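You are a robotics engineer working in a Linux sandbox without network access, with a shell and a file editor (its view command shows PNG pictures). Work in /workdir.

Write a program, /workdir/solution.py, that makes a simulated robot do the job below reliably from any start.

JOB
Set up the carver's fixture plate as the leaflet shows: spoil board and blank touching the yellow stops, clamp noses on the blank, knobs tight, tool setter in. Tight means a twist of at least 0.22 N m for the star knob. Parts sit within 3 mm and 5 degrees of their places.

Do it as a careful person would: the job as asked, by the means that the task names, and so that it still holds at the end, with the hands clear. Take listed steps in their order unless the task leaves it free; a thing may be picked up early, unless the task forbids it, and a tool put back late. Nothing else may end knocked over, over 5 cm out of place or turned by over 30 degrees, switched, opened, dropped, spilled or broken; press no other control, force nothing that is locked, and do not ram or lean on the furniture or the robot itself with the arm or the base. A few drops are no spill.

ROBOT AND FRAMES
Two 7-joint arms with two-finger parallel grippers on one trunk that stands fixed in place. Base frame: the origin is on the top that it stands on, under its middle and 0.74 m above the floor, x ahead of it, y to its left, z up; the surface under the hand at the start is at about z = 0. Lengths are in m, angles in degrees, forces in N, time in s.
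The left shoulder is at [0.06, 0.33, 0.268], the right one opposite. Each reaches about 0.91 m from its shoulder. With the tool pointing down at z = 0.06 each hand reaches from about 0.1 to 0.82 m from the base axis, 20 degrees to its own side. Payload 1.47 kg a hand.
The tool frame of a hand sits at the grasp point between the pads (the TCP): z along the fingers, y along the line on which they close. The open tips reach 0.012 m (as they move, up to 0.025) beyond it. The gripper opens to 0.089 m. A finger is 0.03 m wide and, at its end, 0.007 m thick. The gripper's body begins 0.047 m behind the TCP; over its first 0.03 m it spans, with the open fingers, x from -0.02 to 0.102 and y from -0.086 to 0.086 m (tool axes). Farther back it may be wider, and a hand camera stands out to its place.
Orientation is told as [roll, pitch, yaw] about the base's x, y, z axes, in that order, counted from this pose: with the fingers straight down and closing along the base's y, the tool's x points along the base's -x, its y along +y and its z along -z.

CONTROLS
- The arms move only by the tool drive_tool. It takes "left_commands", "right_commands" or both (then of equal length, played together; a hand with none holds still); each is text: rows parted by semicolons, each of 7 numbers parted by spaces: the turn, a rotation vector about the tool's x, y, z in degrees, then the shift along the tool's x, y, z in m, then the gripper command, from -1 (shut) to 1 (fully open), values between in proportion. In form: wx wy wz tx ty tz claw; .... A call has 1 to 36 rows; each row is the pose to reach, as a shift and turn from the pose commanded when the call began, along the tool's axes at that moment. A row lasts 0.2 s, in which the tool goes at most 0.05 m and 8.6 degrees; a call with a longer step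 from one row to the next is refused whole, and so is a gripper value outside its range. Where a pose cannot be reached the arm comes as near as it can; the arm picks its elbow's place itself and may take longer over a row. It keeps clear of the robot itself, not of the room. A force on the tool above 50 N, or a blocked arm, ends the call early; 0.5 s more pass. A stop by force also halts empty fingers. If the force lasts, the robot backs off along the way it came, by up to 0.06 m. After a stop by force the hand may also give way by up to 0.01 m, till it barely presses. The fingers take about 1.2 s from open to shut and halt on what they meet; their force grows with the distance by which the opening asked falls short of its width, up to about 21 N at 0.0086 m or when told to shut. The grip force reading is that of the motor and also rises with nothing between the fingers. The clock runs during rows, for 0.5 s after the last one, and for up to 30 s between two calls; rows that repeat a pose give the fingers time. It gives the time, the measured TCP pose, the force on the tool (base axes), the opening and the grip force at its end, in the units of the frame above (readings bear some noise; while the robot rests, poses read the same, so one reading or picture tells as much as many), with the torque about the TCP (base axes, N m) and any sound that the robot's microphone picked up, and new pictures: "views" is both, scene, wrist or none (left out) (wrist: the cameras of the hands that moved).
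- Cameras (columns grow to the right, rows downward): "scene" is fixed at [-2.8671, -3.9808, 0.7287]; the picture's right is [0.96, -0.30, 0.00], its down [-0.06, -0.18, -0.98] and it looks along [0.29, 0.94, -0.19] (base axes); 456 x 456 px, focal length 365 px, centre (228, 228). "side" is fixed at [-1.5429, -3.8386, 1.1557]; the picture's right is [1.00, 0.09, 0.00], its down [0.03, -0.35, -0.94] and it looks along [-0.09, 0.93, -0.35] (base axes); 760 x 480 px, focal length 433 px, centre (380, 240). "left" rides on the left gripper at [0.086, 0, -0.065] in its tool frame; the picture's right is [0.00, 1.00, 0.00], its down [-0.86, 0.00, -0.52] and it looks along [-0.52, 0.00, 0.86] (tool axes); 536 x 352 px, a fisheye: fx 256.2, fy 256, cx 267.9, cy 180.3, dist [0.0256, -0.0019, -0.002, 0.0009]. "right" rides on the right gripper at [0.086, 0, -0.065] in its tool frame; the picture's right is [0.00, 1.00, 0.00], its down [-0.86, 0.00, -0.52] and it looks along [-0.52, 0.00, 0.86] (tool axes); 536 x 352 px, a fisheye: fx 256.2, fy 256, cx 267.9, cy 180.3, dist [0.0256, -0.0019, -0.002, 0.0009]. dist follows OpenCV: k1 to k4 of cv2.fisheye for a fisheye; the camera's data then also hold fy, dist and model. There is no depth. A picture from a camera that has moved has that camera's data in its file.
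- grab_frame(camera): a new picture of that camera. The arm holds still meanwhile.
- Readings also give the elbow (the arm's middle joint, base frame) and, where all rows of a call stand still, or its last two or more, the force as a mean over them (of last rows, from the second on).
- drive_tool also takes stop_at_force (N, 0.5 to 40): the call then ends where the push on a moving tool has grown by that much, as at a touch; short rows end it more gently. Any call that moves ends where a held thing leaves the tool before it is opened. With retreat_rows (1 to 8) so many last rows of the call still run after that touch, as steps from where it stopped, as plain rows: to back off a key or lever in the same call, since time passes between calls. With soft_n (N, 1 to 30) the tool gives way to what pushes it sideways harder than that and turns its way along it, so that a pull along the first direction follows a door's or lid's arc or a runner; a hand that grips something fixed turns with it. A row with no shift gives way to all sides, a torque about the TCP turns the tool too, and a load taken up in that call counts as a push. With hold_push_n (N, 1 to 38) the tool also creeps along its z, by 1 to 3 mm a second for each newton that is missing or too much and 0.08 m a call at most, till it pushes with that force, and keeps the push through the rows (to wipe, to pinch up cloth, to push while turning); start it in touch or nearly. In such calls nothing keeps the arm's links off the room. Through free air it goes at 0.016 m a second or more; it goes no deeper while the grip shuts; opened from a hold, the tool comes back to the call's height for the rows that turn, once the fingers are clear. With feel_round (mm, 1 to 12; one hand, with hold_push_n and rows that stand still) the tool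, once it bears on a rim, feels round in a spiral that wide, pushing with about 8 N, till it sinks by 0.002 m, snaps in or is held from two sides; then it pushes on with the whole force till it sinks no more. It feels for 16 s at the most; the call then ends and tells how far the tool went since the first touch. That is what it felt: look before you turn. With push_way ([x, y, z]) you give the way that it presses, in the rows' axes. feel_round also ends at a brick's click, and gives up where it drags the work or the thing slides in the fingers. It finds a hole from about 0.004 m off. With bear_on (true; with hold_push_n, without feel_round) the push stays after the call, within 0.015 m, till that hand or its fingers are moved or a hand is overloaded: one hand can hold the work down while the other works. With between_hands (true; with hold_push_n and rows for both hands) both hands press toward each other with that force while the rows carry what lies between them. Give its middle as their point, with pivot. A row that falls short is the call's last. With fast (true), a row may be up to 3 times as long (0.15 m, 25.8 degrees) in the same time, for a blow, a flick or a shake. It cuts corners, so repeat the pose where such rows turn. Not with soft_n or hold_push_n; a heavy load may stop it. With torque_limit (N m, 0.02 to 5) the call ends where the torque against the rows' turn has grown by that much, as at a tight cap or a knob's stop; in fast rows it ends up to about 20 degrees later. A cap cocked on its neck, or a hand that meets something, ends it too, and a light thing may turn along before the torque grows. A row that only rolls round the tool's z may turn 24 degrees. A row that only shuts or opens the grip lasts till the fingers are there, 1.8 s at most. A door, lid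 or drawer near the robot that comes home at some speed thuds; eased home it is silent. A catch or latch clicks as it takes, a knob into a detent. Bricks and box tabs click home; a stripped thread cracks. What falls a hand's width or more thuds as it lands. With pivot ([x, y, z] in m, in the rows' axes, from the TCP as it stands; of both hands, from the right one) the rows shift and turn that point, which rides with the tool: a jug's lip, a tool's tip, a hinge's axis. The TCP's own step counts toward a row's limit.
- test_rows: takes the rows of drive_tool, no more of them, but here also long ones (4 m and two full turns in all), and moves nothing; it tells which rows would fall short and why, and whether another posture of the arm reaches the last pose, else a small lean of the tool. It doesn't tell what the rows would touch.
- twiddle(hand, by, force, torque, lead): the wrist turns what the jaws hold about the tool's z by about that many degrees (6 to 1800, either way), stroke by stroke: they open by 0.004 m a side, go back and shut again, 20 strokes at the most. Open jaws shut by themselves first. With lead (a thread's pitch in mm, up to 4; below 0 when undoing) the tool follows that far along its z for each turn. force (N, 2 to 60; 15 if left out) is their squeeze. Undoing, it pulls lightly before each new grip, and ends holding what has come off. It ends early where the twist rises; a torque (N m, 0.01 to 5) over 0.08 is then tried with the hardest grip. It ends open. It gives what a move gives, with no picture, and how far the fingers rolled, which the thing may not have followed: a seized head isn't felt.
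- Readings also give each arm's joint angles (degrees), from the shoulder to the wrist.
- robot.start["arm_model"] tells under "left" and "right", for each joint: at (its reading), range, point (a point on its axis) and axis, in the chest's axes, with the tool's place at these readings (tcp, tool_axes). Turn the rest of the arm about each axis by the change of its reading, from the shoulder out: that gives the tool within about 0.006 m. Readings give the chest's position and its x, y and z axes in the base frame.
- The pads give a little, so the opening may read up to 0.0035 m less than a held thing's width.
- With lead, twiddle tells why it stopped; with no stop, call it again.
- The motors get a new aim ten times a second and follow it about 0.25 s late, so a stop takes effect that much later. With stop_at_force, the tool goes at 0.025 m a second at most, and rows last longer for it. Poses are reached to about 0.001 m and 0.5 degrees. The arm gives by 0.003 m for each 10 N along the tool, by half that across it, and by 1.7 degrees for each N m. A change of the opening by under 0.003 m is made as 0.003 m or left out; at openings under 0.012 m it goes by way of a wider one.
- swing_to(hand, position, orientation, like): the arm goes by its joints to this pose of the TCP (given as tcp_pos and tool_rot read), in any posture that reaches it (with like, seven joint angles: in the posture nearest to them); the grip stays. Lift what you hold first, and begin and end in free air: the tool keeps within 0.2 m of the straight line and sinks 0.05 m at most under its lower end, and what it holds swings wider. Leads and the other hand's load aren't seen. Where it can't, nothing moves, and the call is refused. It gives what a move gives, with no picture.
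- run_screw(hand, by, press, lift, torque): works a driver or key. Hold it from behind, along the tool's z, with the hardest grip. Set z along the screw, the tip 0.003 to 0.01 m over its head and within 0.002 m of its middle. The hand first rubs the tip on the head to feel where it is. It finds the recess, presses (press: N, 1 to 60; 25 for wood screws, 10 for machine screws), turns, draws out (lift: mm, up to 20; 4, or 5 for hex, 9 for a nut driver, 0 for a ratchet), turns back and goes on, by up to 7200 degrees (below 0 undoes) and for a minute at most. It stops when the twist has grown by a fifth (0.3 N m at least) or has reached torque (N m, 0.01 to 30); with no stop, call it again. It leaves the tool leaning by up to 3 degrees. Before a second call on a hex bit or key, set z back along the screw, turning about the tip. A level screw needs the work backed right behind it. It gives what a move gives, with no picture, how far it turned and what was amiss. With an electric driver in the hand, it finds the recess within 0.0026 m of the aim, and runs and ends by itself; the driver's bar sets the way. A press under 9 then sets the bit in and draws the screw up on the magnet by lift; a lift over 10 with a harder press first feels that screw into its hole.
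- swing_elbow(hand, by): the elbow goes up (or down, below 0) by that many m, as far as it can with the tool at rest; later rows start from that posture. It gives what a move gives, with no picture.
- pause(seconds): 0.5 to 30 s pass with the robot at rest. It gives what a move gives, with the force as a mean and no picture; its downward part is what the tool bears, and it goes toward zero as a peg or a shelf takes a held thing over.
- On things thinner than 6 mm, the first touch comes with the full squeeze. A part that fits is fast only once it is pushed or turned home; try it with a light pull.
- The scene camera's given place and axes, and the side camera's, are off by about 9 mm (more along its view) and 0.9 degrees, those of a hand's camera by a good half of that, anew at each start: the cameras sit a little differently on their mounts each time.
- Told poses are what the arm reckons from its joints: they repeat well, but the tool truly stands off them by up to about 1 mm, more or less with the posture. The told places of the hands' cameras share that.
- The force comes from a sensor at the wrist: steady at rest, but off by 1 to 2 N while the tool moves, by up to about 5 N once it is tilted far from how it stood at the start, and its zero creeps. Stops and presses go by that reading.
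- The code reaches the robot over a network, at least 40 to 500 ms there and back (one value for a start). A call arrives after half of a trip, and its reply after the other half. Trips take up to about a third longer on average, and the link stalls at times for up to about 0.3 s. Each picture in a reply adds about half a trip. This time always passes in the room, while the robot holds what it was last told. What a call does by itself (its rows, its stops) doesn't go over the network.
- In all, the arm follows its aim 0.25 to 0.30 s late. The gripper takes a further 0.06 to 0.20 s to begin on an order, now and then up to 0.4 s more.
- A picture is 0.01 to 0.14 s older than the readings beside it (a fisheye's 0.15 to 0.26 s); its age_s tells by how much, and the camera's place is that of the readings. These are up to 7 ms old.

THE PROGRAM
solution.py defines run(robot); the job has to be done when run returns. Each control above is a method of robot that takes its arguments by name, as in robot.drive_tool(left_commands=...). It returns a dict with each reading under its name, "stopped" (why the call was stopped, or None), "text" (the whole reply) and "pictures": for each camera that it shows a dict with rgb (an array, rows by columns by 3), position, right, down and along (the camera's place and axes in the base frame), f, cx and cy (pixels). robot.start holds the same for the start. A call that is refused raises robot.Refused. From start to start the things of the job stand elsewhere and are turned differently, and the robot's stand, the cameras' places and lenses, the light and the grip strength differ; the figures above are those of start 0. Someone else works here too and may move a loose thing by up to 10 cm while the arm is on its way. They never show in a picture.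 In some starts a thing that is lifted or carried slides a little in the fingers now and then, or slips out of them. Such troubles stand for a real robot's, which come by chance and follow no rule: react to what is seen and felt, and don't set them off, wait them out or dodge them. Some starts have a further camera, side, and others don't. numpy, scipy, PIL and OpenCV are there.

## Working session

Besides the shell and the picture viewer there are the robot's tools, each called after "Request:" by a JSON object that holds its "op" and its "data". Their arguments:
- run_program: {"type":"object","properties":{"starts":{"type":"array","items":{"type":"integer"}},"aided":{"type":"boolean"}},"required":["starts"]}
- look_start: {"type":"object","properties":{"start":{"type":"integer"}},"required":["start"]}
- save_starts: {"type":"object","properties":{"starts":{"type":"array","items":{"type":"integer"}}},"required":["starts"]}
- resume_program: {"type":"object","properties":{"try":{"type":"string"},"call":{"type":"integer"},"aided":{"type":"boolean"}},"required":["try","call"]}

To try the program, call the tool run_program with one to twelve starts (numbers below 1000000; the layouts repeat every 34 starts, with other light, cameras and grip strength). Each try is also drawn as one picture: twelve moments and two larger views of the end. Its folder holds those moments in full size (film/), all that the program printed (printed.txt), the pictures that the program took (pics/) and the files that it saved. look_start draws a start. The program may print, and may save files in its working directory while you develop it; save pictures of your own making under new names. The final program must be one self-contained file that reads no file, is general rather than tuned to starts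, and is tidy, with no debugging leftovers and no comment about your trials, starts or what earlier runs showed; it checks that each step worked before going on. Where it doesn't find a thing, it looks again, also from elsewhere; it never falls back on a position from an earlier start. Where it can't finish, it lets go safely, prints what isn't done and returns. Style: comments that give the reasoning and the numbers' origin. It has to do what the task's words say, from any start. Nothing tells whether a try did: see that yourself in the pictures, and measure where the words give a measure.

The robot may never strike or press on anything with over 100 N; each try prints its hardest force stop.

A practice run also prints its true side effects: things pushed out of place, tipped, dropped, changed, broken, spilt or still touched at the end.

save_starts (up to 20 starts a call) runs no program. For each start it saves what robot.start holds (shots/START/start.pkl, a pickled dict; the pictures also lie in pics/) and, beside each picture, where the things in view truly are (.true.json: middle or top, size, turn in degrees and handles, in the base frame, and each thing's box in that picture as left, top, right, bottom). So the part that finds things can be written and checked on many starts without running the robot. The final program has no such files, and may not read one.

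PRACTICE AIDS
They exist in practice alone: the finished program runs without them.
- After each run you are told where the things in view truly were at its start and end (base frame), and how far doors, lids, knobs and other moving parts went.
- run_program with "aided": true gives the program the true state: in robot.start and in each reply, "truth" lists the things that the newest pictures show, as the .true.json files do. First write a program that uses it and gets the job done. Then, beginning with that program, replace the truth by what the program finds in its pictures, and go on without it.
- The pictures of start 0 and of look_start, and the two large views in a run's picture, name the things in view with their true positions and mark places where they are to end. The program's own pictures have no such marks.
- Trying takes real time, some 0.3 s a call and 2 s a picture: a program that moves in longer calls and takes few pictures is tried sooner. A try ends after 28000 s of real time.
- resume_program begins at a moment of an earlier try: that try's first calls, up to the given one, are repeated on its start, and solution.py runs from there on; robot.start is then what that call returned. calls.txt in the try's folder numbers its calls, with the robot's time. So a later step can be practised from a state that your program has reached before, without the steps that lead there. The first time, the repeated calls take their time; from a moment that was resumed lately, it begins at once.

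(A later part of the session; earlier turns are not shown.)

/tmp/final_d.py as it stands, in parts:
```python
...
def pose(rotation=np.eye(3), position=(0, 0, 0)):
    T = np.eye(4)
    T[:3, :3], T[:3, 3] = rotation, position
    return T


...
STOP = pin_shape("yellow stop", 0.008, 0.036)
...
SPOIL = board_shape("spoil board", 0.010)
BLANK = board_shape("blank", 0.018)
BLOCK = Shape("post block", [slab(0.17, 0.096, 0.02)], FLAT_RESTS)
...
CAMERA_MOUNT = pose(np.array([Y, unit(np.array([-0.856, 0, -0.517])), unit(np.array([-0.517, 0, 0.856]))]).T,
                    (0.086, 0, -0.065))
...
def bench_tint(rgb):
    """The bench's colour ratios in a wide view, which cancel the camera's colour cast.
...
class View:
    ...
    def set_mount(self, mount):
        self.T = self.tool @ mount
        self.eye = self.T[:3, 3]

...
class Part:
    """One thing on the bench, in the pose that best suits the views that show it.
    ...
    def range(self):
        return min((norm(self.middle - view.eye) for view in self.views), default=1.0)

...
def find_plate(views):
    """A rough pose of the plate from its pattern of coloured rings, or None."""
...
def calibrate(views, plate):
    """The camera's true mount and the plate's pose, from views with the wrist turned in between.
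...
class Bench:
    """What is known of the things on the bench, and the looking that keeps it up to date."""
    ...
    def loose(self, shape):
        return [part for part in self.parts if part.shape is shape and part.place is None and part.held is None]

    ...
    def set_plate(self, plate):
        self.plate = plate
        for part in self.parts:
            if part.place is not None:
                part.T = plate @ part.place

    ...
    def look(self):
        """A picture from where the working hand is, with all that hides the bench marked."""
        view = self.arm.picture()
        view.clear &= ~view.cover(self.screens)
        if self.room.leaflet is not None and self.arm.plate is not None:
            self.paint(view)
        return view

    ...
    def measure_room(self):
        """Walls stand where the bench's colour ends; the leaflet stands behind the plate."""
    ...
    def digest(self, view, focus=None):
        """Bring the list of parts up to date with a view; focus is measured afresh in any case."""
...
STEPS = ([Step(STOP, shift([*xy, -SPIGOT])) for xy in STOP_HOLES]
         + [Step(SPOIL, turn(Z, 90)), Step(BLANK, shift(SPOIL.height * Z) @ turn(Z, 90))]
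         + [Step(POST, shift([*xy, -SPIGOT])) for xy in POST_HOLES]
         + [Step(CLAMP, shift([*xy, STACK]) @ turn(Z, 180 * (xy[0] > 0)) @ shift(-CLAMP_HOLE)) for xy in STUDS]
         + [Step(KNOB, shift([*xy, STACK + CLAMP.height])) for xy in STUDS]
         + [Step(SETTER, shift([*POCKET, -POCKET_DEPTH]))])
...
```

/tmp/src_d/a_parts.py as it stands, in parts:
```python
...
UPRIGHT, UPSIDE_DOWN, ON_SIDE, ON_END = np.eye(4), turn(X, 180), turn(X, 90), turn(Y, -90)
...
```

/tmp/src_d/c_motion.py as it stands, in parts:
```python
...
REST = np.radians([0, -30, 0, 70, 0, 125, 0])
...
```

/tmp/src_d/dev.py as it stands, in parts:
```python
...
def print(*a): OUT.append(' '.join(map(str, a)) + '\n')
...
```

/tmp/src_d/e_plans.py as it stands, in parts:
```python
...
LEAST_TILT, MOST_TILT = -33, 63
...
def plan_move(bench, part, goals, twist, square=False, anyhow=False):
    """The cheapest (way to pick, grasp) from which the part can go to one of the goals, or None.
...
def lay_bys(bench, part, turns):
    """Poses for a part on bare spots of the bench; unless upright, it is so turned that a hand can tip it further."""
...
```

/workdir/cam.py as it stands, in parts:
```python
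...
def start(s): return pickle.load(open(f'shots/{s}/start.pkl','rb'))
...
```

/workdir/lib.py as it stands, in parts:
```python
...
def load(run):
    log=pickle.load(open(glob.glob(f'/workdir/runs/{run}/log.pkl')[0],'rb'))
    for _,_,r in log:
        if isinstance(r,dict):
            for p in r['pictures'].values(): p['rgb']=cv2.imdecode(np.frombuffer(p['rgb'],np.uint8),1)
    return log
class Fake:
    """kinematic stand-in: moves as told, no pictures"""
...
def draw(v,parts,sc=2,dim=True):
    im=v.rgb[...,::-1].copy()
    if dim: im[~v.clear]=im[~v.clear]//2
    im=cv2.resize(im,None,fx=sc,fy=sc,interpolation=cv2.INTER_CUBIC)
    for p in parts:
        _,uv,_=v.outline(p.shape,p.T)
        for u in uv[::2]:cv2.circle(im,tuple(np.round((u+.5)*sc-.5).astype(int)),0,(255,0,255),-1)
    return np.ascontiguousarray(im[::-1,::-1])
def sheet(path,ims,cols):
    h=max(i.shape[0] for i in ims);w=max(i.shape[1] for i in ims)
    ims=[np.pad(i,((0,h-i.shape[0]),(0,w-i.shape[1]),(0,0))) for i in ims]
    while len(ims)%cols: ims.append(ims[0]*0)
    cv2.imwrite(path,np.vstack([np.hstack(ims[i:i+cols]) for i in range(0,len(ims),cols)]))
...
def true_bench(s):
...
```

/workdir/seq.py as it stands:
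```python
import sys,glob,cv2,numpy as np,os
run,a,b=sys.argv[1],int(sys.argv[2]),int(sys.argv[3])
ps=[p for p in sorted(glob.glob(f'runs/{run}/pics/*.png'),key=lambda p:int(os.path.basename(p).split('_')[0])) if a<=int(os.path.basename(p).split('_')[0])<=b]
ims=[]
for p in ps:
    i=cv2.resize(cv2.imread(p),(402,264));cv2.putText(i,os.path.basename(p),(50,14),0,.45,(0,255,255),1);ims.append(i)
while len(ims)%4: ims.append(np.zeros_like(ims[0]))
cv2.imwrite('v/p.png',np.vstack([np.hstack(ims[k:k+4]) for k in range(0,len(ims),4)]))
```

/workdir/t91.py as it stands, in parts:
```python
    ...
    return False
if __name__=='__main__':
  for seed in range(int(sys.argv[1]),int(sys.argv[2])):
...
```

Request:
{"op": "run_program", "data": {"starts": [620,621,622,623,624,625]}}

```text
start 620: the program ran to its end; ended at 1414 s after 497 calls; force stops 0; side effects: none; picture: runs/054_start620/film.png
truly, at the start (base frame, m): yellow stop middle [0.159, 0.202, 0.018], turned 51.0 degrees; red heel post middle [0.339, 0.407, 0.021], turned -87.0 degrees; blue strap clamp middle [0.181, -0.409, 0.005], turned 140.0 degrees; yellow stop middle [0.463, 0.459, 0.018], turned 124.0 degrees; red heel post middle [0.537, 0.378, 0.011], turned -8.0 degrees; blue strap clamp middle [0.361, -0.495, 0.005], turned -49.0 degrees; yellow stop middle [0.466, 0.389, 0.018], turned -129.0 degrees; red heel post middle [0.18, 0.152, 0.021], turned 96.0 degrees; blue strap clamp middle [0.394, -0.213, 0.005], turned -53.0 degrees; spoil board middle [0.267, 0.266, 0.005], turned -90.0 degrees; thick carving blank middle [0.38, 0.278, 0.009], turned -109.0 degrees; green tool setter middle [0.349, -0.32, 0.016], turned -35.0 degrees; star knob middle [0.297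, -0.227, 0.012], turned 36.0 degrees; star knob middle [0.457, -0.312, 0.012], turned 107.0 degrees; star knob middle [0.14, -0.208, 0.012], turned -55.0 degrees; leaflet middle [0.609, -0.108, 0.133], turned -87.0 degrees
truly, at the end (base frame, m): yellow stop middle [0.37, -0.052, 0.023], turned 47.0 degrees; red heel post middle [0.421, -0.002, 0.026], turned -166.0 degrees; blue strap clamp middle [0.274, -0.05, 0.051], turned -90.0 degrees; yellow stop middle [0.333, 0.096, 0.023], turned 114.0 degrees; blue strap clamp middle [0.274, 0.047, 0.051], turned -89.0 degrees; yellow stop middle [0.37, 0.048, 0.023], turned 88.0 degrees; red heel post middle [0.245, 0.046, 0.026], turned 40.0 degrees; blue strap clamp middle [0.392, -0.002, 0.051], turned 90.0 degrees; thick carving blank middle [0.334, -0.002, 0.037], turned -90.0 degrees; green tool setter middle [0.403, -0.109, 0.026], turned -26.0 degrees; star knob middle [0.383, -0.002, 0.067], turned 167.0 degrees; star knob middle [0.283, 0.046, 0.067], turned -124.0 degrees; star knob middle [0.283, -0.05, 0.067], turned 52.0 degrees
red heel post: the fingers did not close on it.
red heel post: it did not come up with the hand.
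The fixture is set up.

start 621: the program ran to its end; ended at 1418 s after 428 calls; force stops 0; side effects: none; picture: runs/054_start621/film.png
truly, at the start (base frame, m): yellow stop middle [0.282, 0.478, 0.018], turned -88.0 degrees; red heel post middle [0.365, 0.526, 0.021], turned 118.0 degrees; blue strap clamp middle [0.473, 0.059, 0.005], turned -3.0 degrees; yellow stop middle [0.096, 0.123, 0.018], turned -95.0 degrees; red heel post middle [0.114, 0.259, 0.021], turned -60.0 degrees; blue strap clamp middle [0.427, -0.242, 0.005], turned 66.0 degrees; yellow stop middle [0.552, 0.37, 0.018], turned 87.0 degrees; red heel post middle [0.199, 0.298, 0.021], turned -155.0 degrees; blue strap clamp middle [0.126, -0.077, 0.005], turned 94.0 degrees; spoil board middle [0.272, 0.352, 0.005], turned -88.0 degrees; thick carving blank middle [0.354, 0.385, 0.009], turned -87.0 degrees; green tool setter middle [0.444, -0.085, 0.016], turned 160.0 degrees; star knob middle [0.224, -0.108, 0.012], turned -46.0 degrees; star knob middle [0.364, -0.126, 0.012], turned 165.0 degrees; drilled post block middle [0.453, 0.373, 0.01], turned -90.0 degrees; leaflet middle [0.619, 0.101, 0.133], turned -89.0 degrees
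truly, at the end (base frame, m): yellow stop middle [0.333, 0.197, 0.023], turned 172.0 degrees; red heel post middle [0.421, 0.098, 0.026], turned 155.0 degrees; blue strap clamp middle [0.393, 0.098, 0.051], turned 90.0 degrees; yellow stop middle [0.37, 0.148, 0.023], turned -101.0 degrees; red heel post middle [0.246, 0.05, 0.026], turned -169.0 degrees; blue strap clamp middle [0.274, 0.145, 0.051], turned -89.0 degrees; yellow stop middle [0.37, 0.048, 0.023], turned 33.0 degrees; red heel post middle [0.245, 0.146, 0.026], turned 173.0 degrees; blue strap clamp middle [0.275, 0.05, 0.051], turned -90.0 degrees; spoil board middle [0.334, 0.099, 0.023], turned 90.0 degrees; thick carving blank middle [0.334, 0.099, 0.037], turned -90.0 degrees; green tool setter middle [0.404, -0.01, 0.026], turned 118.0 degrees; star knob middle [0.383, 0.098, 0.067], turned -42.0 degrees; star knob middle [0.283, 0.146, 0.067], turned -32.0 degrees; star knob middle [0.283, 0.05, 0.067], turned 103.0 degrees
The fixture is set up.

start 622: the program ran to its end; ended at 1425 s after 471 calls; force stops 0; side effects: none; picture: runs/054_start622/film.png
truly, at the start (base frame, m): yellow stop middle [0.584, 0.189, 0.018], turned -169.0 degrees; red heel post middle [0.545, 0.129, 0.021], turned -126.0 degrees; blue strap clamp middle [0.334, -0.345, 0.005], turned -70.0 degrees; yellow stop middle [0.086, -0.024, 0.018], turned 5.0 degrees; red heel post middle [0.47, -0.07, 0.021], turned 36.0 degrees; blue strap clamp middle [0.143, -0.104, 0.005], turned -120.0 degrees; yellow stop middle [0.536, 0.324, 0.018], turned -65.0 degrees; red heel post middle [0.143, 0.016, 0.021], turned -116.0 degrees; blue strap clamp middle [0.574, -0.417, 0.005], turned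 65.0 degrees; spoil board middle [0.163, 0.19, 0.005], turned 80.0 degrees; thick carving blank middle [0.291, 0.187, 0.009], turned -87.0 degrees; green tool setter middle [0.175, -0.312, 0.016], turned 22.0 degrees; star knob middle [0.485, -0.433, 0.012], turned 88.0 degrees; star knob middle [0.231, -0.416, 0.012], turned -26.0 degrees; star knob middle [0.33, -0.482, 0.012], turned 145.0 degrees; drilled post block middle [0.453, 0.173, 0.01], turned -90.0 degrees
truly, at the end (base frame, m): yellow stop middle [0.37, -0.051, 0.023], turned 121.0 degrees; red heel post middle [0.421, -0.102, 0.026], turned 160.0 degrees; blue strap clamp middle [0.273, -0.054, 0.051], turned -90.0 degrees; yellow stop middle [0.37, -0.151, 0.023], turned -79.0 degrees; red heel post middle [0.245, -0.15, 0.026], turned 76.0 degrees; blue strap clamp middle [0.392, -0.102, 0.051], turned 91.0 degrees; yellow stop middle [0.333, -0.003, 0.023], turned -163.0 degrees; red heel post middle [0.245, -0.054, 0.026], turned -109.0 degrees; blue strap clamp middle [0.274, -0.15, 0.051], turned -90.0 degrees; spoil board middle [0.334, -0.102, 0.023], turned -90.0 degrees; thick carving blank middle [0.334, -0.101, 0.037], turned -90.0 degrees; green tool setter middle [0.402, -0.209, 0.026], turned 13.0 degrees; star knob middle [0.383, -0.102, 0.067], turned 16.0 degrees; star knob middle [0.283, -0.15, 0.067], turned 116.0 degrees; star knob middle [0.283, -0.054, 0.067], turned 0.0 degrees
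yellow stop: there is no room to set it down as it is held.
strap clamp: the right arm finds no free way.
strap clamp: the right arm finds no free way.
The fixture is set up.

start 623: the program ran to its end; ended at 598 s after 279 calls; force stops 0; side effects: none; picture: runs/054_start623/film.png
truly, at the start (base frame, m): yellow stop middle [0.097, 0.196, 0.018], turned 4.0 degrees; red heel post middle [0.49, 0.448, 0.021], turned -110.0 degrees; blue strap clamp middle [0.426, -0.042, 0.005], turned 180.0 degrees; yellow stop middle [0.475, 0.366, 0.018], turned -75.0 degrees; red heel post middle [0.396, 0.554, 0.021], turned 140.0 degrees; blue strap clamp middle [0.383, -0.258, 0.005], turned -26.0 degrees; yellow stop middle [0.11, 0.24, 0.018], turned -83.0 degrees; red heel post middle [0.444, 0.12, 0.021], turned 23.0 degrees; blue strap clamp middle [0.127, -0.06, 0.005], turned -73.0 degrees; spoil board middle [0.072, 0.476, 0.005], turned -18.0 degrees; thick carving blank middle [0.308, 0.435, 0.009], turned -93.0 degrees; green tool setter middle [0.315, -0.238, 0.016], turned 168.0 degrees; star knob middle [0.175, -0.186, 0.012], turned 24.0 degrees; star knob middle [0.252, -0.076, 0.012], turned -27.0 degrees; star knob middle [0.429, -0.142, 0.012], turned 48.0 degrees; drilled post block middle [0.403, 0.423, 0.01], turned -90.0 degrees
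truly, at the end (base frame, m): yellow stop middle [0.319, 0.098, 0.023], turned 38.0 degrees; red heel post middle [0.49, 0.448, 0.021], turned -110.0 degrees; blue strap clamp middle [0.426, -0.042, 0.005], turned 180.0 degrees; yellow stop middle [0.283, 0.247, 0.023], turned -110.0 degrees; red heel post middle [0.396, 0.554, 0.021], turned 140.0 degrees; blue strap clamp middle [0.383, -0.258, 0.005], turned -26.0 degrees; yellow stop middle [0.319, 0.198, 0.023], turned 1.0 degrees; red heel post middle [0.444, 0.12, 0.021], turned 23.0 degrees; blue strap clamp middle [0.127, -0.06, 0.005], turned -73.0 degrees; spoil board middle [0.283, 0.146, 0.023], turned 90.0 degrees; thick carving blank middle [0.343, 0.309, 0.02], turned -180.0 degrees; green tool setter middle [0.315, -0.238, 0.016], turned 168.0 degrees; star knob middle [0.175, -0.186, 0.012], turned 24.0 degrees; star knob middle [0.252, -0.076, 0.012], turned -27.0 degrees; star knob middle [0.429, -0.142, 0.012], turned 48.0 degrees
spoil board: it did not come up with the hand.
blank: the left arm was stopped on its way: stopped (left hand): the held thing left the tool; the commanded pose is now the measured one.
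blank: no hand can get at it.
blank: no hand can get at it.
blank: no hand can get at it.
blank: no hand can get at it.
blank: no hand can get at it.
blank: no hand can get at it.
blank: no hand can get at it.
blank: no hand can get at it.
blank: no hand can get at it.
blank: no hand can get at it.
blank: no hand can get at it.
blank: no hand can get at it.
blank: no hand can get at it.
blank: no hand can get at it.
blank: no hand can get at it.
blank: no hand can get at it.
blank: no hand can get at it.
blank: no hand can get at it.
blank: no hand can get at it.
Giving up: the blank could not be put in its place.
Not done: blank, red heel post, red heel post, red heel post, strap clamp, strap clamp, strap clamp, star knob, star knob, star knob, tool setter.

start 624: the program ran to its end; ended at 1350 s after 479 calls; force stops 0; side effects: none; picture: runs/054_start624/film.png
truly, at the start (base frame, m): yellow stop middle [0.331, 0.477, 0.018], turned -31.0 degrees; red heel post middle [0.198, 0.308, 0.021], turned -177.0 degrees; blue strap clamp middle [0.043, -0.103, 0.005], turned -97.0 degrees; yellow stop middle [0.514, 0.318, 0.018], turned -162.0 degrees; red heel post middle [0.165, 0.379, 0.011], turned -63.0 degrees; blue strap clamp middle [0.431, -0.047, 0.005], turned -27.0 degrees; yellow stop middle [0.157, 0.096, 0.018], turned -163.0 degrees; red heel post middle [0.424, 0.181, 0.021], turned 20.0 degrees; blue strap clamp middle [0.351, -0.265, 0.005], turned 153.0 degrees; spoil board middle [0.062, 0.168, 0.005], turned -121.0 degrees; thick carving blank middle [0.289, 0.329, 0.009], turned -91.0 degrees; green tool setter middle [0.35, -0.169, 0.016], turned -152.0 degrees; star knob middle [0.221, -0.311, 0.012],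 turned 58.0 degrees; star knob middle [0.225, -0.16, 0.012], turned -20.0 degrees; leaflet middle [0.581, 0.045, 0.133], turned -89.0 degrees; drilled post block middle [0.403, 0.323, 0.01], turned -90.0 degrees
truly, at the end (base frame, m): yellow stop middle [0.32, 0.098, 0.023], turned -146.0 degrees; red heel post middle [0.195, 0.096, 0.026], turned 177.0 degrees; blue strap clamp middle [0.343, 0.049, 0.051], turned 90.0 degrees; yellow stop middle [0.283, 0.147, 0.023], turned -178.0 degrees; blue strap clamp middle [0.223, 0.096, 0.051], turned -90.0 degrees; yellow stop middle [0.32, -0.002, 0.023], turned 155.0 degrees; red heel post middle [0.371, 0.048, 0.026], turned -19.0 degrees; blue strap clamp middle [0.224, 0.0, 0.051], turned -90.0 degrees; spoil board middle [0.284, 0.049, 0.023], turned -90.0 degrees; thick carving blank middle [0.284, 0.049, 0.037], turned -90.0 degrees; green tool setter middle [0.353, -0.06, 0.026], turned -120.0 degrees; star knob middle [0.233, 0.096, 0.067], turned -90.0 degrees; star knob middle [0.333, 0.048, 0.067], turned 163.0 degrees; star knob middle [0.233, 0.0, 0.067], turned 26.0 degrees
The fixture is set up.

start 625: the program ran to its end; ended at 1278 s after 420 calls; force stops 0; side effects: none; picture: runs/054_start625/film.png
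truly, at the start (base frame, m): yellow stop middle [0.479, -0.017, 0.018], turned -153.0 degrees; red heel post middle [0.518, 0.209, 0.021], turned 13.0 degrees; blue strap clamp middle [0.166, -0.091, 0.005], turned 157.0 degrees; yellow stop middle [0.154, 0.096, 0.018], turned -10.0 degrees; red heel post middle [0.272, 0.214, 0.021], turned -159.0 degrees; blue strap clamp middle [0.162, -0.248, 0.005], turned -144.0 degrees; yellow stop middle [0.224, 0.082, 0.018], turned 43.0 degrees; red heel post middle [0.501, 0.311, 0.021], turned -29.0 degrees; blue strap clamp middle [0.32, -0.386, 0.005], turned -36.0 degrees; spoil board middle [0.115, 0.179, 0.005], turned 0.0 degrees; thick carving blank middle [0.349, 0.219, 0.009], turned -91.0 degrees; green tool setter middle [0.312, -0.472, 0.016], turned -73.0 degrees; star knob middle [0.415, -0.58, 0.012], turned 175.0 degrees; star knob middle [0.233, -0.514, 0.012], turned 151.0 degrees; star knob middle [0.509, -0.46, 0.012], turned -130.0 degrees; drilled post block middle [0.453, 0.173, 0.01], turned -90.0 degrees
truly, at the end (base frame, m): yellow stop middle [0.37, -0.152, 0.023], turned 112.0 degrees; blue strap clamp middle [0.392, -0.102, 0.051], turned 89.0 degrees; yellow stop middle [0.333, -0.003, 0.023], turned -24.0 degrees; red heel post middle [0.245, -0.15, 0.026], turned -149.0 degrees; blue strap clamp middle [0.274, -0.15, 0.051], turned -90.0 degrees; yellow stop middle [0.37, -0.052, 0.023], turned 26.0 degrees; red heel post middle [0.245, -0.054, 0.026], turned -46.0 degrees; blue strap clamp middle [0.274, -0.053, 0.051], turned -90.0 degrees; spoil board middle [0.334, -0.101, 0.023], turned -90.0 degrees; thick carving blank middle [0.334, -0.102, 0.037], turned -90.0 degrees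; green tool setter middle [0.403, -0.21, 0.026], turned 29.0 degrees; star knob middle [0.383, -0.102, 0.067], turned 121.0 degrees; star knob middle [0.283, -0.15, 0.067], turned -50.0 degrees; star knob middle [0.283, -0.054, 0.067], turned 60.0 degrees
blank: the fingers met something beside it.
The fixture is set up.
```

```bash
cd /workdir && export OMP_NUM_THREADS=1 && ls runs/054_start623/pics | grep png | sort -n | tr '\n' ' '; echo; grep -n "" runs/054_start623/calls.txt | sed -n '125,175p' | cut -d: -f2 | tr '\n' ';'; cat runs/054_start623/pics/$(ls runs/054_start623/pics | grep json | sort -n | tail -1); cat mk_resume.py; cat src/dev.py
```

```text
000_left.png 000_right.png 000_scene.png 000_side.png 004_right.png 006_right.png 009_right.png 011_right.png 017_left.png 019_left.png 022_left.png 024_left.png 027_left.png 029_left.png 032_left.png 034_left.png 037_left.png 040_left.png 045_left.png 052_left.png 057_left.png 066_left.png 070_left.png 077_left.png 082_left.png 091_left.png 095_left.png 102_left.png 106_left.png 115_left.png 120_left.png 128_left.png 134_left.png 137_left.png 144_left.png 150_left.png 174_left.png 177_left.png 180_left.png 187_left.png 193_left.png 196_left.png 198_left.png 200_left.png 202_left.png 205_left.png 207_left.png 209_left.png 211_left.png 214_left.png 216_left.png 218_left.png 221_left.png 223_left.png 225_left.png 227_left.png 231_left.png 233_left.png 235_left.png 238_left.png 240_left.png 242_left.png 244_left.png 246_left.png 249_left.png 251_left.png 253_left.png 255_left.png 257_left.png 260_left.png 262_left.png 264_left.png 266_left.png 268_left.png 271_left.png 273_left.png 275_left.png 277_left.png 279_left.png 282_left.png 284_left.png 286_left.png 288_left.png 290_left.png 293_left.png 295_left.png 297_left.png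 299_left.png 302_left.png 304_left.png 306_left.png 308_left.png 310_left.png 312_left.png 314_left.png 317_left.png 319_left.png 321_left.png 323_left.png 
125 228.2 s drive_tool;126 229.4 s drive_tool;127 230.8 s drive_tool;128 232.6 s drive_tool;129 234.2 s swing_to;130 234.3 s test_rows;131 238.5 s drive_tool;132 239.9 s drive_tool;133 242.5 s drive_tool;134 243.2 s drive_tool;135 244.6 s drive_tool;136 247.0 s swing_to;137 248.6 s drive_tool;138 248.7 s test_rows;139 252.9 s drive_tool;140 254.3 s drive_tool;141 256.6 s drive_tool;142 257.4 s drive_tool;143 258.8 s drive_tool;144 259.8 s drive_tool;145 261.1 s drive_tool;146 262.1 s drive_tool;147 264.6 s swing_to;148 266.0 s drive_tool;149 267.0 s drive_tool;150 268.8 s drive_tool;151 268.9 s test_rows;152 273.4 s drive_tool;153 275.0 s drive_tool;154 276.4 s drive_tool;155 277.4 s drive_tool;156 278.9 s drive_tool;157 280.2 s drive_tool;158 282.8 s swing_to;159 284.4 s drive_tool;160 285.7 s drive_tool;161 286.7 s drive_tool;162 293.8 s swing_to;163 294.8 s drive_tool;164 296.4 s drive_tool;165 297.4 s drive_tool;166 304.4 s swing_to;167 305.3 s drive_tool;168 307.1 s drive_tool;169 308.1 s drive_tool;170 315.8 s swing_to;171 316.7 s drive_tool;172 318.1 s drive_tool;173 319.1 s drive_tool;174 325.7 s swing_to;175 326.7 s drive_tool;{"position": [0.2523, 0.3598, 0.188], "right": [0.5018, 0.865, -0.006], "down": [0.7423, -0.4271, 0.5163], "along": [0.4441, -0.2635, -0.8564], "f": 256.2, "cx": 267.9, "cy": 180.3, "fy": 256.0, "dist": [0.0256, -0.0019, -0.002, 0.0009], "model": "fisheye", "age_s": 0.224}# python3 mk_resume.py run n_fitted [last_step] -> x_resume.py (for resume_program)
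import pickle,sys,base64,cv2,numpy as np
run,n=sys.argv[1],int(sys.argv[2]);last=int(sys.argv[3]) if len(sys.argv)>3 else 15
log=pickle.load(open(f'runs/{run}/log.pkl','rb'));st=dict(log[0][2]);st.pop('truth',None)
for p in st['pictures'].values():
    im=cv2.imdecode(np.frombuffer(p['rgb'],np.uint8),1);p['rgb']=cv2.resize(im,None,fx=.25,fy=.25,interpolation=cv2.INTER_AREA).tolist()
    for k in p:
        if isinstance(p[k],np.ndarray):p[k]=p[k].tolist()
d=pickle.load(open(f'runs/{run}/bench.pkl','rb'))
def plain(x):
    if isinstance(x,np.ndarray):return x.tolist()
    if isinstance(x,np.generic):return x.item()
    if isinstance(x,dict):return {k:plain(v) for k,v in x.items()}
    if isinstance(x,(list,tuple)):return [plain(v) for v in x]
    return x
import zlib,json
blob=base64.b64encode(zlib.compress(json.dumps(plain([st,d])).encode())).decode()
open('x_resume.py','w').write(f'''import base64, json, zlib
OLD, SAVED = json.loads(zlib.decompress(base64.b64decode("{blob}")))
def run(robot):
    for p in OLD['pictures'].values(): p['rgb'] = np.array(p['rgb'], np.uint8)
    now = robot.pause(seconds=0.5)
    robot.start = {{**OLD, **{{k: v for k, v in now.items() if k != 'pictures'}}}}
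    del STEPS[{last}:]
    job = Job(robot); b = job.bench
    def bearings():
        vars(b.room).update({{k: np.array(v) for k, v in SAVED['room'].items()}})
        for a, (m, p) in zip(b.arms, SAVED['arms']): a.mount, a.plate, a.aim = np.array(m), np.array(p), min(a.opening, FULL_OPENING)
        b.arm = min(b.arms, key=lambda a: a.T[2, 3]); b.plate = b.arm.plate
        def part(shape, T, place=None):
            p = Part.__new__(Part); p.shape, p.T, p.place, p.held, p.views, p.picked, p.misfit = shape, T, place, None, [], [], 0
            p.guesses = [(T, 0)]; b.parts.append(p); return p
        for n, s in enumerate(STEPS[:{n}]): job.fitted[n] = part(s.shape, b.plate @ s.place, s.place)
        part(BLOCK, np.array([T for name, T, _ in SAVED['parts'] if name == BLOCK.name][0]))
    b.get_bearings = bearings
    try: job.work()
    except Trouble as trouble: print(f"Giving up: {{trouble}}.")
    job.stand_down()
''')


# ======================================================================= DEV ONLY
import pickle, time, traceback, zlib
_real_run = run
LOG = []
OUT = []
import builtins
_print = builtins.print
def print(*a): OUT.append(' '.join(map(str, a)) + '\n')
def _slim(r):
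    r = dict(r)
    r['pictures'] = {k: {**v, 'rgb': cv2.imencode('.png', np.asarray(v['rgb']))[1].tobytes()} for k, v in (r.get('pictures') or {}).items() if k in ('left', 'right')}
    return r
class Spy:
    def __init__(s, robot):
        s.r = robot; s.start = robot.start; s.Refused = robot.Refused
        LOG.append(('start', {}, _slim(robot.start)))
    def __getattr__(s, name):
        def f(**kw):
            try: r = getattr(s.r, name)(**kw)
            except s.Refused as e:
                LOG.append((name, kw, str(e))); print(f'[{len(LOG)-1}] REFUSED', name, e); raise
            LOG.append((name, kw, _slim(r)))
            for k in r:
                if 'leant' in k or 'sound' in k or 'heard' in k: print(f'[{len(LOG)-1}] !!!', k, r[k] if 'leant' not in k else '')
            if name == 'swing_to':
                d = np.abs(np.array(r[kw['hand'] + '_joint angles']) - kw['like']).max()
                if d > 25: print(f'[{len(LOG)-1}] swing off by {d:.1f} deg')
            return r
        return f
def run(robot):
    t0 = time.process_time()
    try: _real_run(Spy(robot))
    except Exception: print(traceback.format_exc()[-1500:])
    pickle.dump(LOG, open('log.pkl', 'wb'))
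    print(f'calls {len(LOG)} cpu {time.process_time()-t0:.0f}')
    open('dev.txt', 'w').write(''.join(OUT))
    _print(''.join(l for l in OUT if not l.startswith('[') or '!!!' in l or 'REFUSED' in l)[-1500:])
def dev(*a):
    print(f'[{len(LOG)-1}]', *[np.round(x, 4 if np.abs(x).max() < 0.7 and np.ndim(x) == 0 else 2 if np.abs(x).max() > 0.7 else 3) if isinstance(x, (float, np.ndarray)) else x for x in a])

_survey = Bench.survey
def _snap(b, *a):
    _survey(b, *a)
    if not a:
        pickle.dump(dict(plate=b.plate, room=vars(b.room), arms=[(x.mount, x.plate) for x in b.arms], parts=[(p.shape.name, p.T, p.misfit) for p in b.parts]), open('bench.pkl', 'wb'))
        dev('surveyed; missing', {s.name: b.missing(s) for s in SHAPES if b.missing(s)})
Bench.survey = _snap
def TRUE(part):
    for _, _, r in LOG[::-1]:
        if isinstance(r, dict) and r.get('truth'):
            c = [t for t in r['truth'] if part.shape.name.split()[-1] in t['name'] and norm(part.middle - t['centre']) < 0.05]
            if c:
                t = min(c, key=lambda t: norm(part.middle - t['centre']))
                return f"TRUE err {np.round((part.middle - t['centre']) * 1000, 1)} lean {part.lean:.0f}/{t.get('tilt')}"
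    return ''
```

```bash
cd /workdir && export OMP_NUM_THREADS=1 && python3 seq.py 054_start623 177 211
```

```text
(no output)
```

View /workdir/v/p.png

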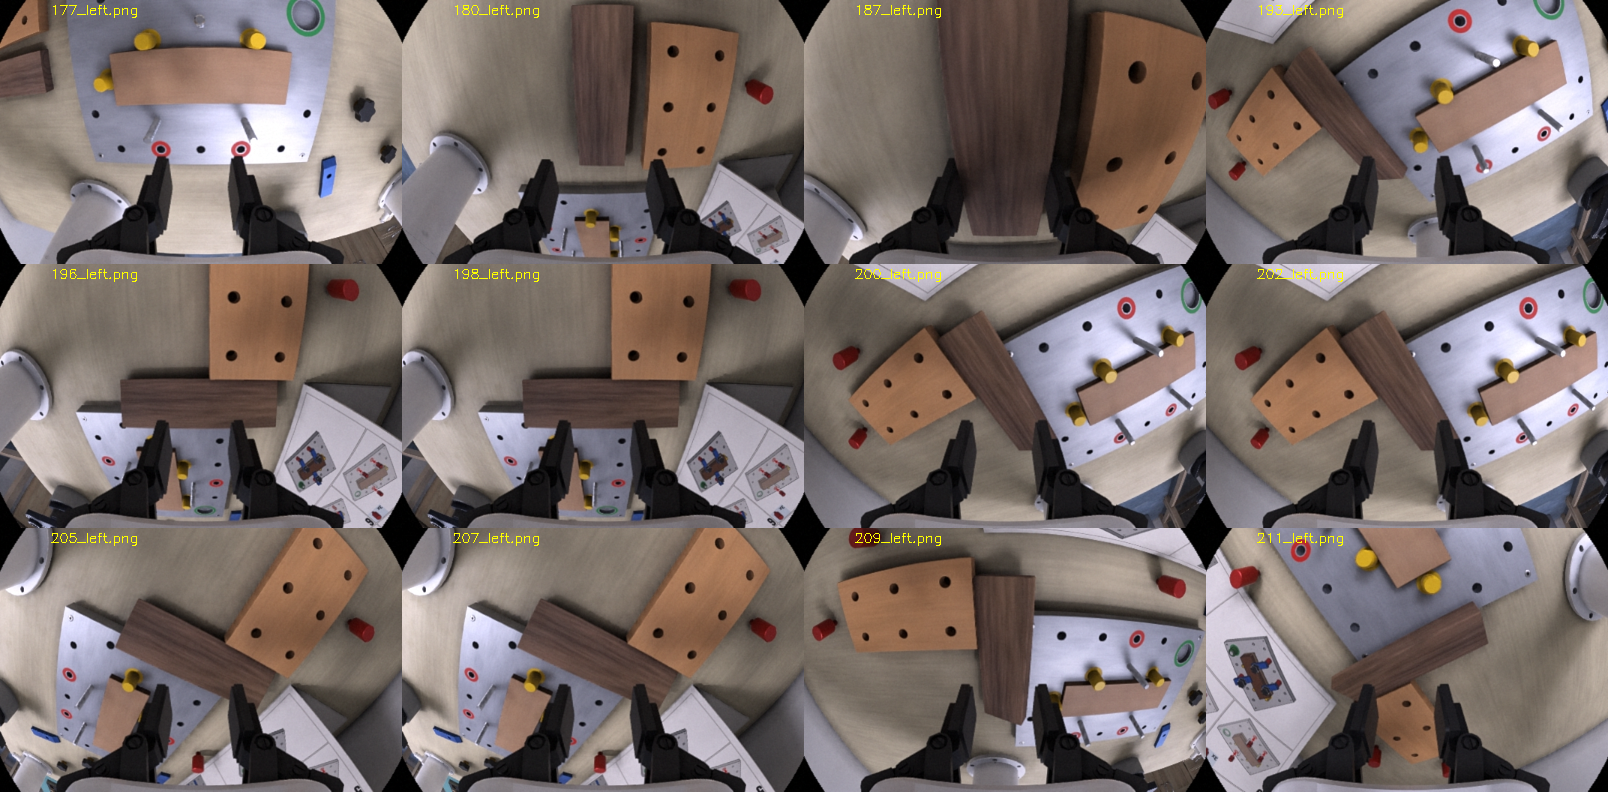

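```bash
cd /workdir && export OMP_NUM_THREADS=1
cat > t96.py <<'EOF'
# rebuild a bench from the pictures of a run made with the final build
from lib import *
import json,cam
def pic(run,n):
    p=glob.glob(f'/workdir/runs/{run}/pics/{n:03d}_[lr]*.png')[0];d=json.load(open(p[:-3]+'json'));d['rgb']=cv2.imread(p)[...,::-1].copy()
    return d,p.split('_')[-1][:-4]
def vw(b,run,n,opening=.072):
    d,side=pic(run,n);a=[a for a in b.arms if a.side==side][0]
    C=pose(Rotation.from_matrix(np.array([d['right'],d['down'],d['along']]).T).as_matrix(),d['position'])
    a.T=C@inv(CAMERA_MOUNT);a.opening=opening;a.reply={'pictures':{side:d}};b.arm=a;a.picture=a.view
    if a.plate is not None:b.set_plate(a.plate)
    return b.look()
def rebuild(run,layout):
    b=Bench(Fake(cam.start(layout)));ns=sorted({int(os.path.basename(p)[:3]) for p in glob.glob(f'/workdir/runs/{run}/pics/*.png')})[1:]
    for a in b.arms:a.tint=bench_tint(cv2.imread(f'/workdir/runs/{run}/pics/000_{a.side}.png')[...,::-1])
    b.overviews=[vw(b,run,n,.089) for n in ns[:8]];b.plate=find_plate(b.overviews[:1])
    for k in range(2):
        vs=b.overviews[4*k:4*k+4];a=[a for a in b.arms if a.side==vs[0].side][0]
        a.mount,a.plate,e=calibrate(vs,b.plate);b.set_plate(a.plate)
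        for v in vs:v.set_mount(a.mount)
    b.measure_room();b.room.left=b.plate[1,3]+.595;b.room.front=true_bench(layout).room.front
    return b,ns[8:]
def put(b,shape,T,place=None):
    p=Part.__new__(Part);p.shape,p.T,p.place,p.held,p.views,p.picked,p.misfit=shape,T,place,None,[],[],0;p.guesses=[(T,0)];b.parts.append(p);return p
if __name__=='__main__':
    run='054_start623';b,ns=rebuild(run,11)
    print(b.plate[:3,3],b.room.leaflet[:3,3],b.room.front)
    for n in ns[:5]:b.digest(vw(b,run,n,.089))
    b.parts=[p for p in b.parts if p.shape not in (STOP,SPOIL,BLANK)]
    for s in STEPS[:4]:put(b,s.shape,b.plate@s.place,s.place)
    ims=[]
    for n in [n for n in ns if 193<=n<=221]:
        v=vw(b,run,n);b.digest(v,(b.loose(BLANK)+[None])[0])
        for p in b.parts:
            if p.shape in (BLANK,BLOCK):print(n,p.shape.name,p.middle,'lean %.0f'%p.lean,'misfit %.2f'%p.misfit,len(p.views),p.certain)
        ims.append(draw(v,b.loose(BLANK),1,False))
    sheet('v/p.png',ims[:9],3)
EOF
time python3 t96.py
```

```text
[0.2818 0.1475 0.018 ] [0.4779 0.1185 0.    ] 0.695
193 post block [0.4012 0.4226 0.0108] lean 0 misfit 0.33 3 False
196 post block [0.4012 0.4226 0.0108] lean 0 misfit 0.33 3 False
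196 blank [0.3421 0.2997 0.0093] lean 0 misfit 0.65 1 False
198 post block [0.4012 0.4226 0.0108] lean 0 misfit 0.33 3 False
198 blank [0.3422 0.3    0.0098] lean 0 misfit 0.63 2 False
200 post block [0.4012 0.4226 0.0108] lean 0 misfit 0.33 3 False
200 blank [0.3423 0.3084 0.0207] lean 27 misfit 0.35 3 True
202 post block [0.4012 0.4226 0.0108] lean 0 misfit 0.33 3 False
202 blank [0.342  0.3085 0.0207] lean 27 misfit 0.32 3 True
205 post block [0.4017 0.4227 0.0102] lean 0 misfit 0.30 3 True
205 blank [0.3426 0.3083 0.0205] lean 26 misfit 0.33 3 True
207 post block [0.4017 0.4227 0.0102] lean 0 misfit 0.30 3 True
207 blank [0.3426 0.3083 0.0205] lean 26 misfit 0.33 3 True
209 post block [0.4017 0.4227 0.0102] lean 0 misfit 0.30 3 True
209 blank [0.342  0.3071 0.0107] lean 0 misfit 0.48 3 False
211 post block [0.4017 0.4227 0.0102] lean 0 misfit 0.30 3 True
211 blank [0.3425 0.3086 0.0205] lean 26 misfit 0.33 3 True
214 post block [0.4017 0.4227 0.0102] lean 0 misfit 0.30 3 True
214 blank [0.3426 0.3086 0.0206] lean 26 misfit 0.33 3 True
216 post block [0.4017 0.4227 0.0102] lean 0 misfit 0.30 3 True
216 blank [0.3426 0.3083 0.0207] lean 26 misfit 0.32 3 True
218 post block [0.4017 0.4227 0.0102] lean 0 misfit 0.30 3 True
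218 blank [0.3426 0.3083 0.0207] lean 26 misfit 0.32 3 True
221 post block [0.4017 0.4227 0.0102] lean 0 misfit 0.30 3 True
221 blank [0.3425 0.3086 0.0205] lean 26 misfit 0.33 3 True
real	0m18.593s
user	0m18.167s
sys	0m0.244s
```

```bash
cd /workdir && export OMP_NUM_THREADS=1 && cat x_drop.py; python3 -c "import mujoco" ; python3 -c "import pybullet"; cat > t97.py <<'EOF'
from t96 import *
run='054_start623';b,ns=rebuild(run,11)
for n in ns[:5]:b.digest(vw(b,run,n,.089))
b.parts=[p for p in b.parts if p.shape not in (STOP,SPOIL,BLANK)]
for s in STEPS[:4]:put(b,s.shape,b.plate@s.place,s.place)
for n in [n for n in ns if 193<=n<=207]:b.digest(vw(b,run,n),(b.loose(BLANK)+[None])[0])
pickle.dump(dict(plate=b.plate,room=vars(b.room),parts=[(p.shape.name,p.T,p.place) for p in b.parts]),open('cases/lean623.pkl','wb'))
p=b.loose(BLANK)[0]
for a in b.arms:a.q=REST
import lib
lib.workable=lambda tool: abs(tool[2,1])<.72 and LEAST_TILT<np.degrees(np.arctan2(tool[2,0],-tool[2,2]))<MOST_TILT
t=time.time();r=plan_move(b,p,lay_bys(b,p,[UPRIGHT]),np.inf,anyhow=True);print(time.time()-t,r and (r[0].cost,r[0].opening,r[0].slant,r[0].tool,r[1].held))
EOF
python3 t97.py
```

```text
DICE = np.random.default_rng()
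DROPPED = collections.Counter()
PLAN = {STOP: 1, POST: 1, CLAMP: 3, KNOB: 3, SETTER: 2, SPOIL: 0, BLANK: 0}
_pick = Handler.pick
def pick(self, part, way, grasp):
    _pick(self, part, way, grasp)
    dev('   picked', TRUE(part))
    if DROPPED[part.shape] < PLAN[part.shape] and (part.lean < 20 or part.shape in PINS) and not getattr(self, 'just', 0) and DICE.random() < 0.8:
        DROPPED[part.shape] += 1
        self.just = 1
        arm = self.arm
        T = arm.T
        tilt = shift(0.03 * Z) @ T @ turn(Y, DICE.uniform(-25, 25)) @ turn(X, DICE.uniform(-20, 20))
        arm.move(tilt)
        arm.aim = grasp.width + 0.012
        arm.drive(line(arm.T, T @ turn(Z, 10), 0.01))
        arm.set_opening(0)
        arm.move(T)
        print('TEST DROP', part.shape.name)
        raise Trouble('test drop')
Handler.pick = pick
_finish = Job.finish
def finish(self, n):
    self.just = 0
    _finish(self, n)
Job.finish = finish
0.4882063865661621 (np.float64(1.1132915723562626), 0.072, 0, array([[ 1.    ,  0.0054,  0.0022,  0.3176],
       [ 0.0058, -0.8966, -0.4427,  0.3164],
       [-0.0004,  0.4427, -0.8967,  0.0374],
       [ 0.    ,  0.    ,  0.    ,  1.    ]]), array([[ 1.    ,  0.    ,  0.    ,  0.025 ],
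       [-0.    , -1.    , -0.    , -0.    ],
       [-0.    , -0.    , -1.    ,  0.0278],
       [ 0.    ,  0.    ,  0.    ,  1.    ]]))Traceback (most recent call last):
  File "<string>", line 1, in <module>
    import pybullet
ModuleNotFoundError: No module named 'pybullet'
```

```bash
cd /workdir && cat dry.py; python3 -c "import mujoco; print(mujoco.__version__)"
```

```text
# kinematic dry run of the whole job (no vision): python3 dry.py a b [shoves]
import lib
from lib import *
import copy as _c
lib.dev=lambda *a:None
Part.certain=True
def _swing(s,q):s.trail.append(s.q);s.q=q.copy();s.T=s.chain.forward(q[None])[0][0];N['swing']+=1
def _drive(s,poses,**k):s.q=s.foreseen(poses)[-1];s.T=poses[-1]
def _open(s,o):s.aim=float(np.clip(o,0,FULL_OPENING));s.opening=s.aim
Arm.swing,Arm.drive,Arm.set_opening=_swing,_drive,_open
Arm.can_drive=lambda s,poses:s.clearance(s.foreseen(poses),s.opening,s.load,s.other.q,aloft=False).min()>AIR-SETTLING
Bench.look=lambda s:None
Bench.digest=Bench.inspect=Bench.survey=Bench.get_bearings=lambda s,*a:None
lib.plate_seen_from=lambda v,plate,p:plate
def _pick(s,part,way,grasp):
    s.part,s.grasp=part,grasp;s.descend(way.tool,0);s.arm.aim=0;s.arm.opening=grasp.width
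    part.picked.append(part.T);s.hold(grasp.held);s.arm.rise();N['pick']+=1
    if abs(way.posture[2])>PLAIN_TWIST:N['twisted']+=1
    if grasp.width>.06:N['wide']+=1
Handler.pick=_pick;Handler.has_slid=lambda s:False
Handler.lower=lambda s,tool,a,b:(s.arm.move(tool),0)[1]
_let=Handler.let_go
def _let_go(s,*a):
    _let(s,*a);p=s.part;p.T=shift(-p.shape.lowest(p.T)*Z)@p.T
Handler.let_go=_let_go
Job.screw_down=lambda s,tool:s.insert(tool,.007)
Job.check=lambda s,p:None
Arm.feel=lambda s,step:np.array([-5.,-5,0])*bool(norm(step))
Bench.against_stops=lambda s,*a:(0,0)
N=collections.Counter();CACHE={}
def shove(b,rng):
    p=b.movable()[rng.integers(len(b.movable()))];R=b.relief(p);shape=p.shape
    for _ in range(30):
        xy=p.middle+apply(turn(Z,rng.uniform(0,360)),X*rng.uniform(.05,.09))
        rest=turn(Z,rng.uniform(0,360))@ON_END if shape in PINS else turn(Z,rng.normal(0,15))@pose(p.T[:3,:3])
        T=shape.resting(rest,xy,0);pts=apply(T,shape.skin)
        if R.height[R.cells(pts)].max()==0 and b.room.gap(pts).min()>0 and ball_gap(pts,b.uprights).min()>0 and pts[:,0].min()>-.03:p.T=T;return
def make(seed,shoves):
    rng=np.random.default_rng(seed);s=seed%34
    b=true_bench(s)
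    for p in b.movable():p.T=shift(p.middle+[*rng.normal(0,.001,2),0])@turn(Z,rng.normal(0,1))@shift(-p.middle)@p.T
    for _ in range(shoves):shove(b,rng)
    for a in b.arms:a.swing(REST)
    j=Job.__new__(Job);j.bench=b;j.part=j.grasp=None;j.fitted=[None]*len(STEPS)
    return s,b,j
if __name__=='__main__':
  for seed in range(int(sys.argv[1]),int(sys.argv[2])):
    s,b,j=make(seed,int(sys.argv[3]) if len(sys.argv)>3 else 0);N.clear();out=[];t0=time.time()
    lib.print=lambda m:out.append(m+(f'@{j.part.middle[:2].round(2)}' if j.part is not None else ''))
    lib.STEPS[:]=ALL=getattr(lib,'ALL',None) or list(STEPS);lib.ALL=ALL
    for sh in SHAPES:
        for _ in range(b.missing(sh)*(sh is not BLOCK)):
            n=[i for i,st in enumerate(STEPS) if st.shape is sh and j.fitted[i] is None][-1]
            p=Part.__new__(Part);p.shape=sh;p.held=None;p.place=STEPS[n].place;p.T=b.plate@p.place;p.picked=[];j.fitted[n]=p
    try:j.work();ok='ok '
    except Trouble as e:ok='BAD'
    print(ok,seed,'s%d'%s,dict(N),'%.0fs'%(time.time()-t0),dict(collections.Counter(out)) or '',flush=True)
3.10.0
```

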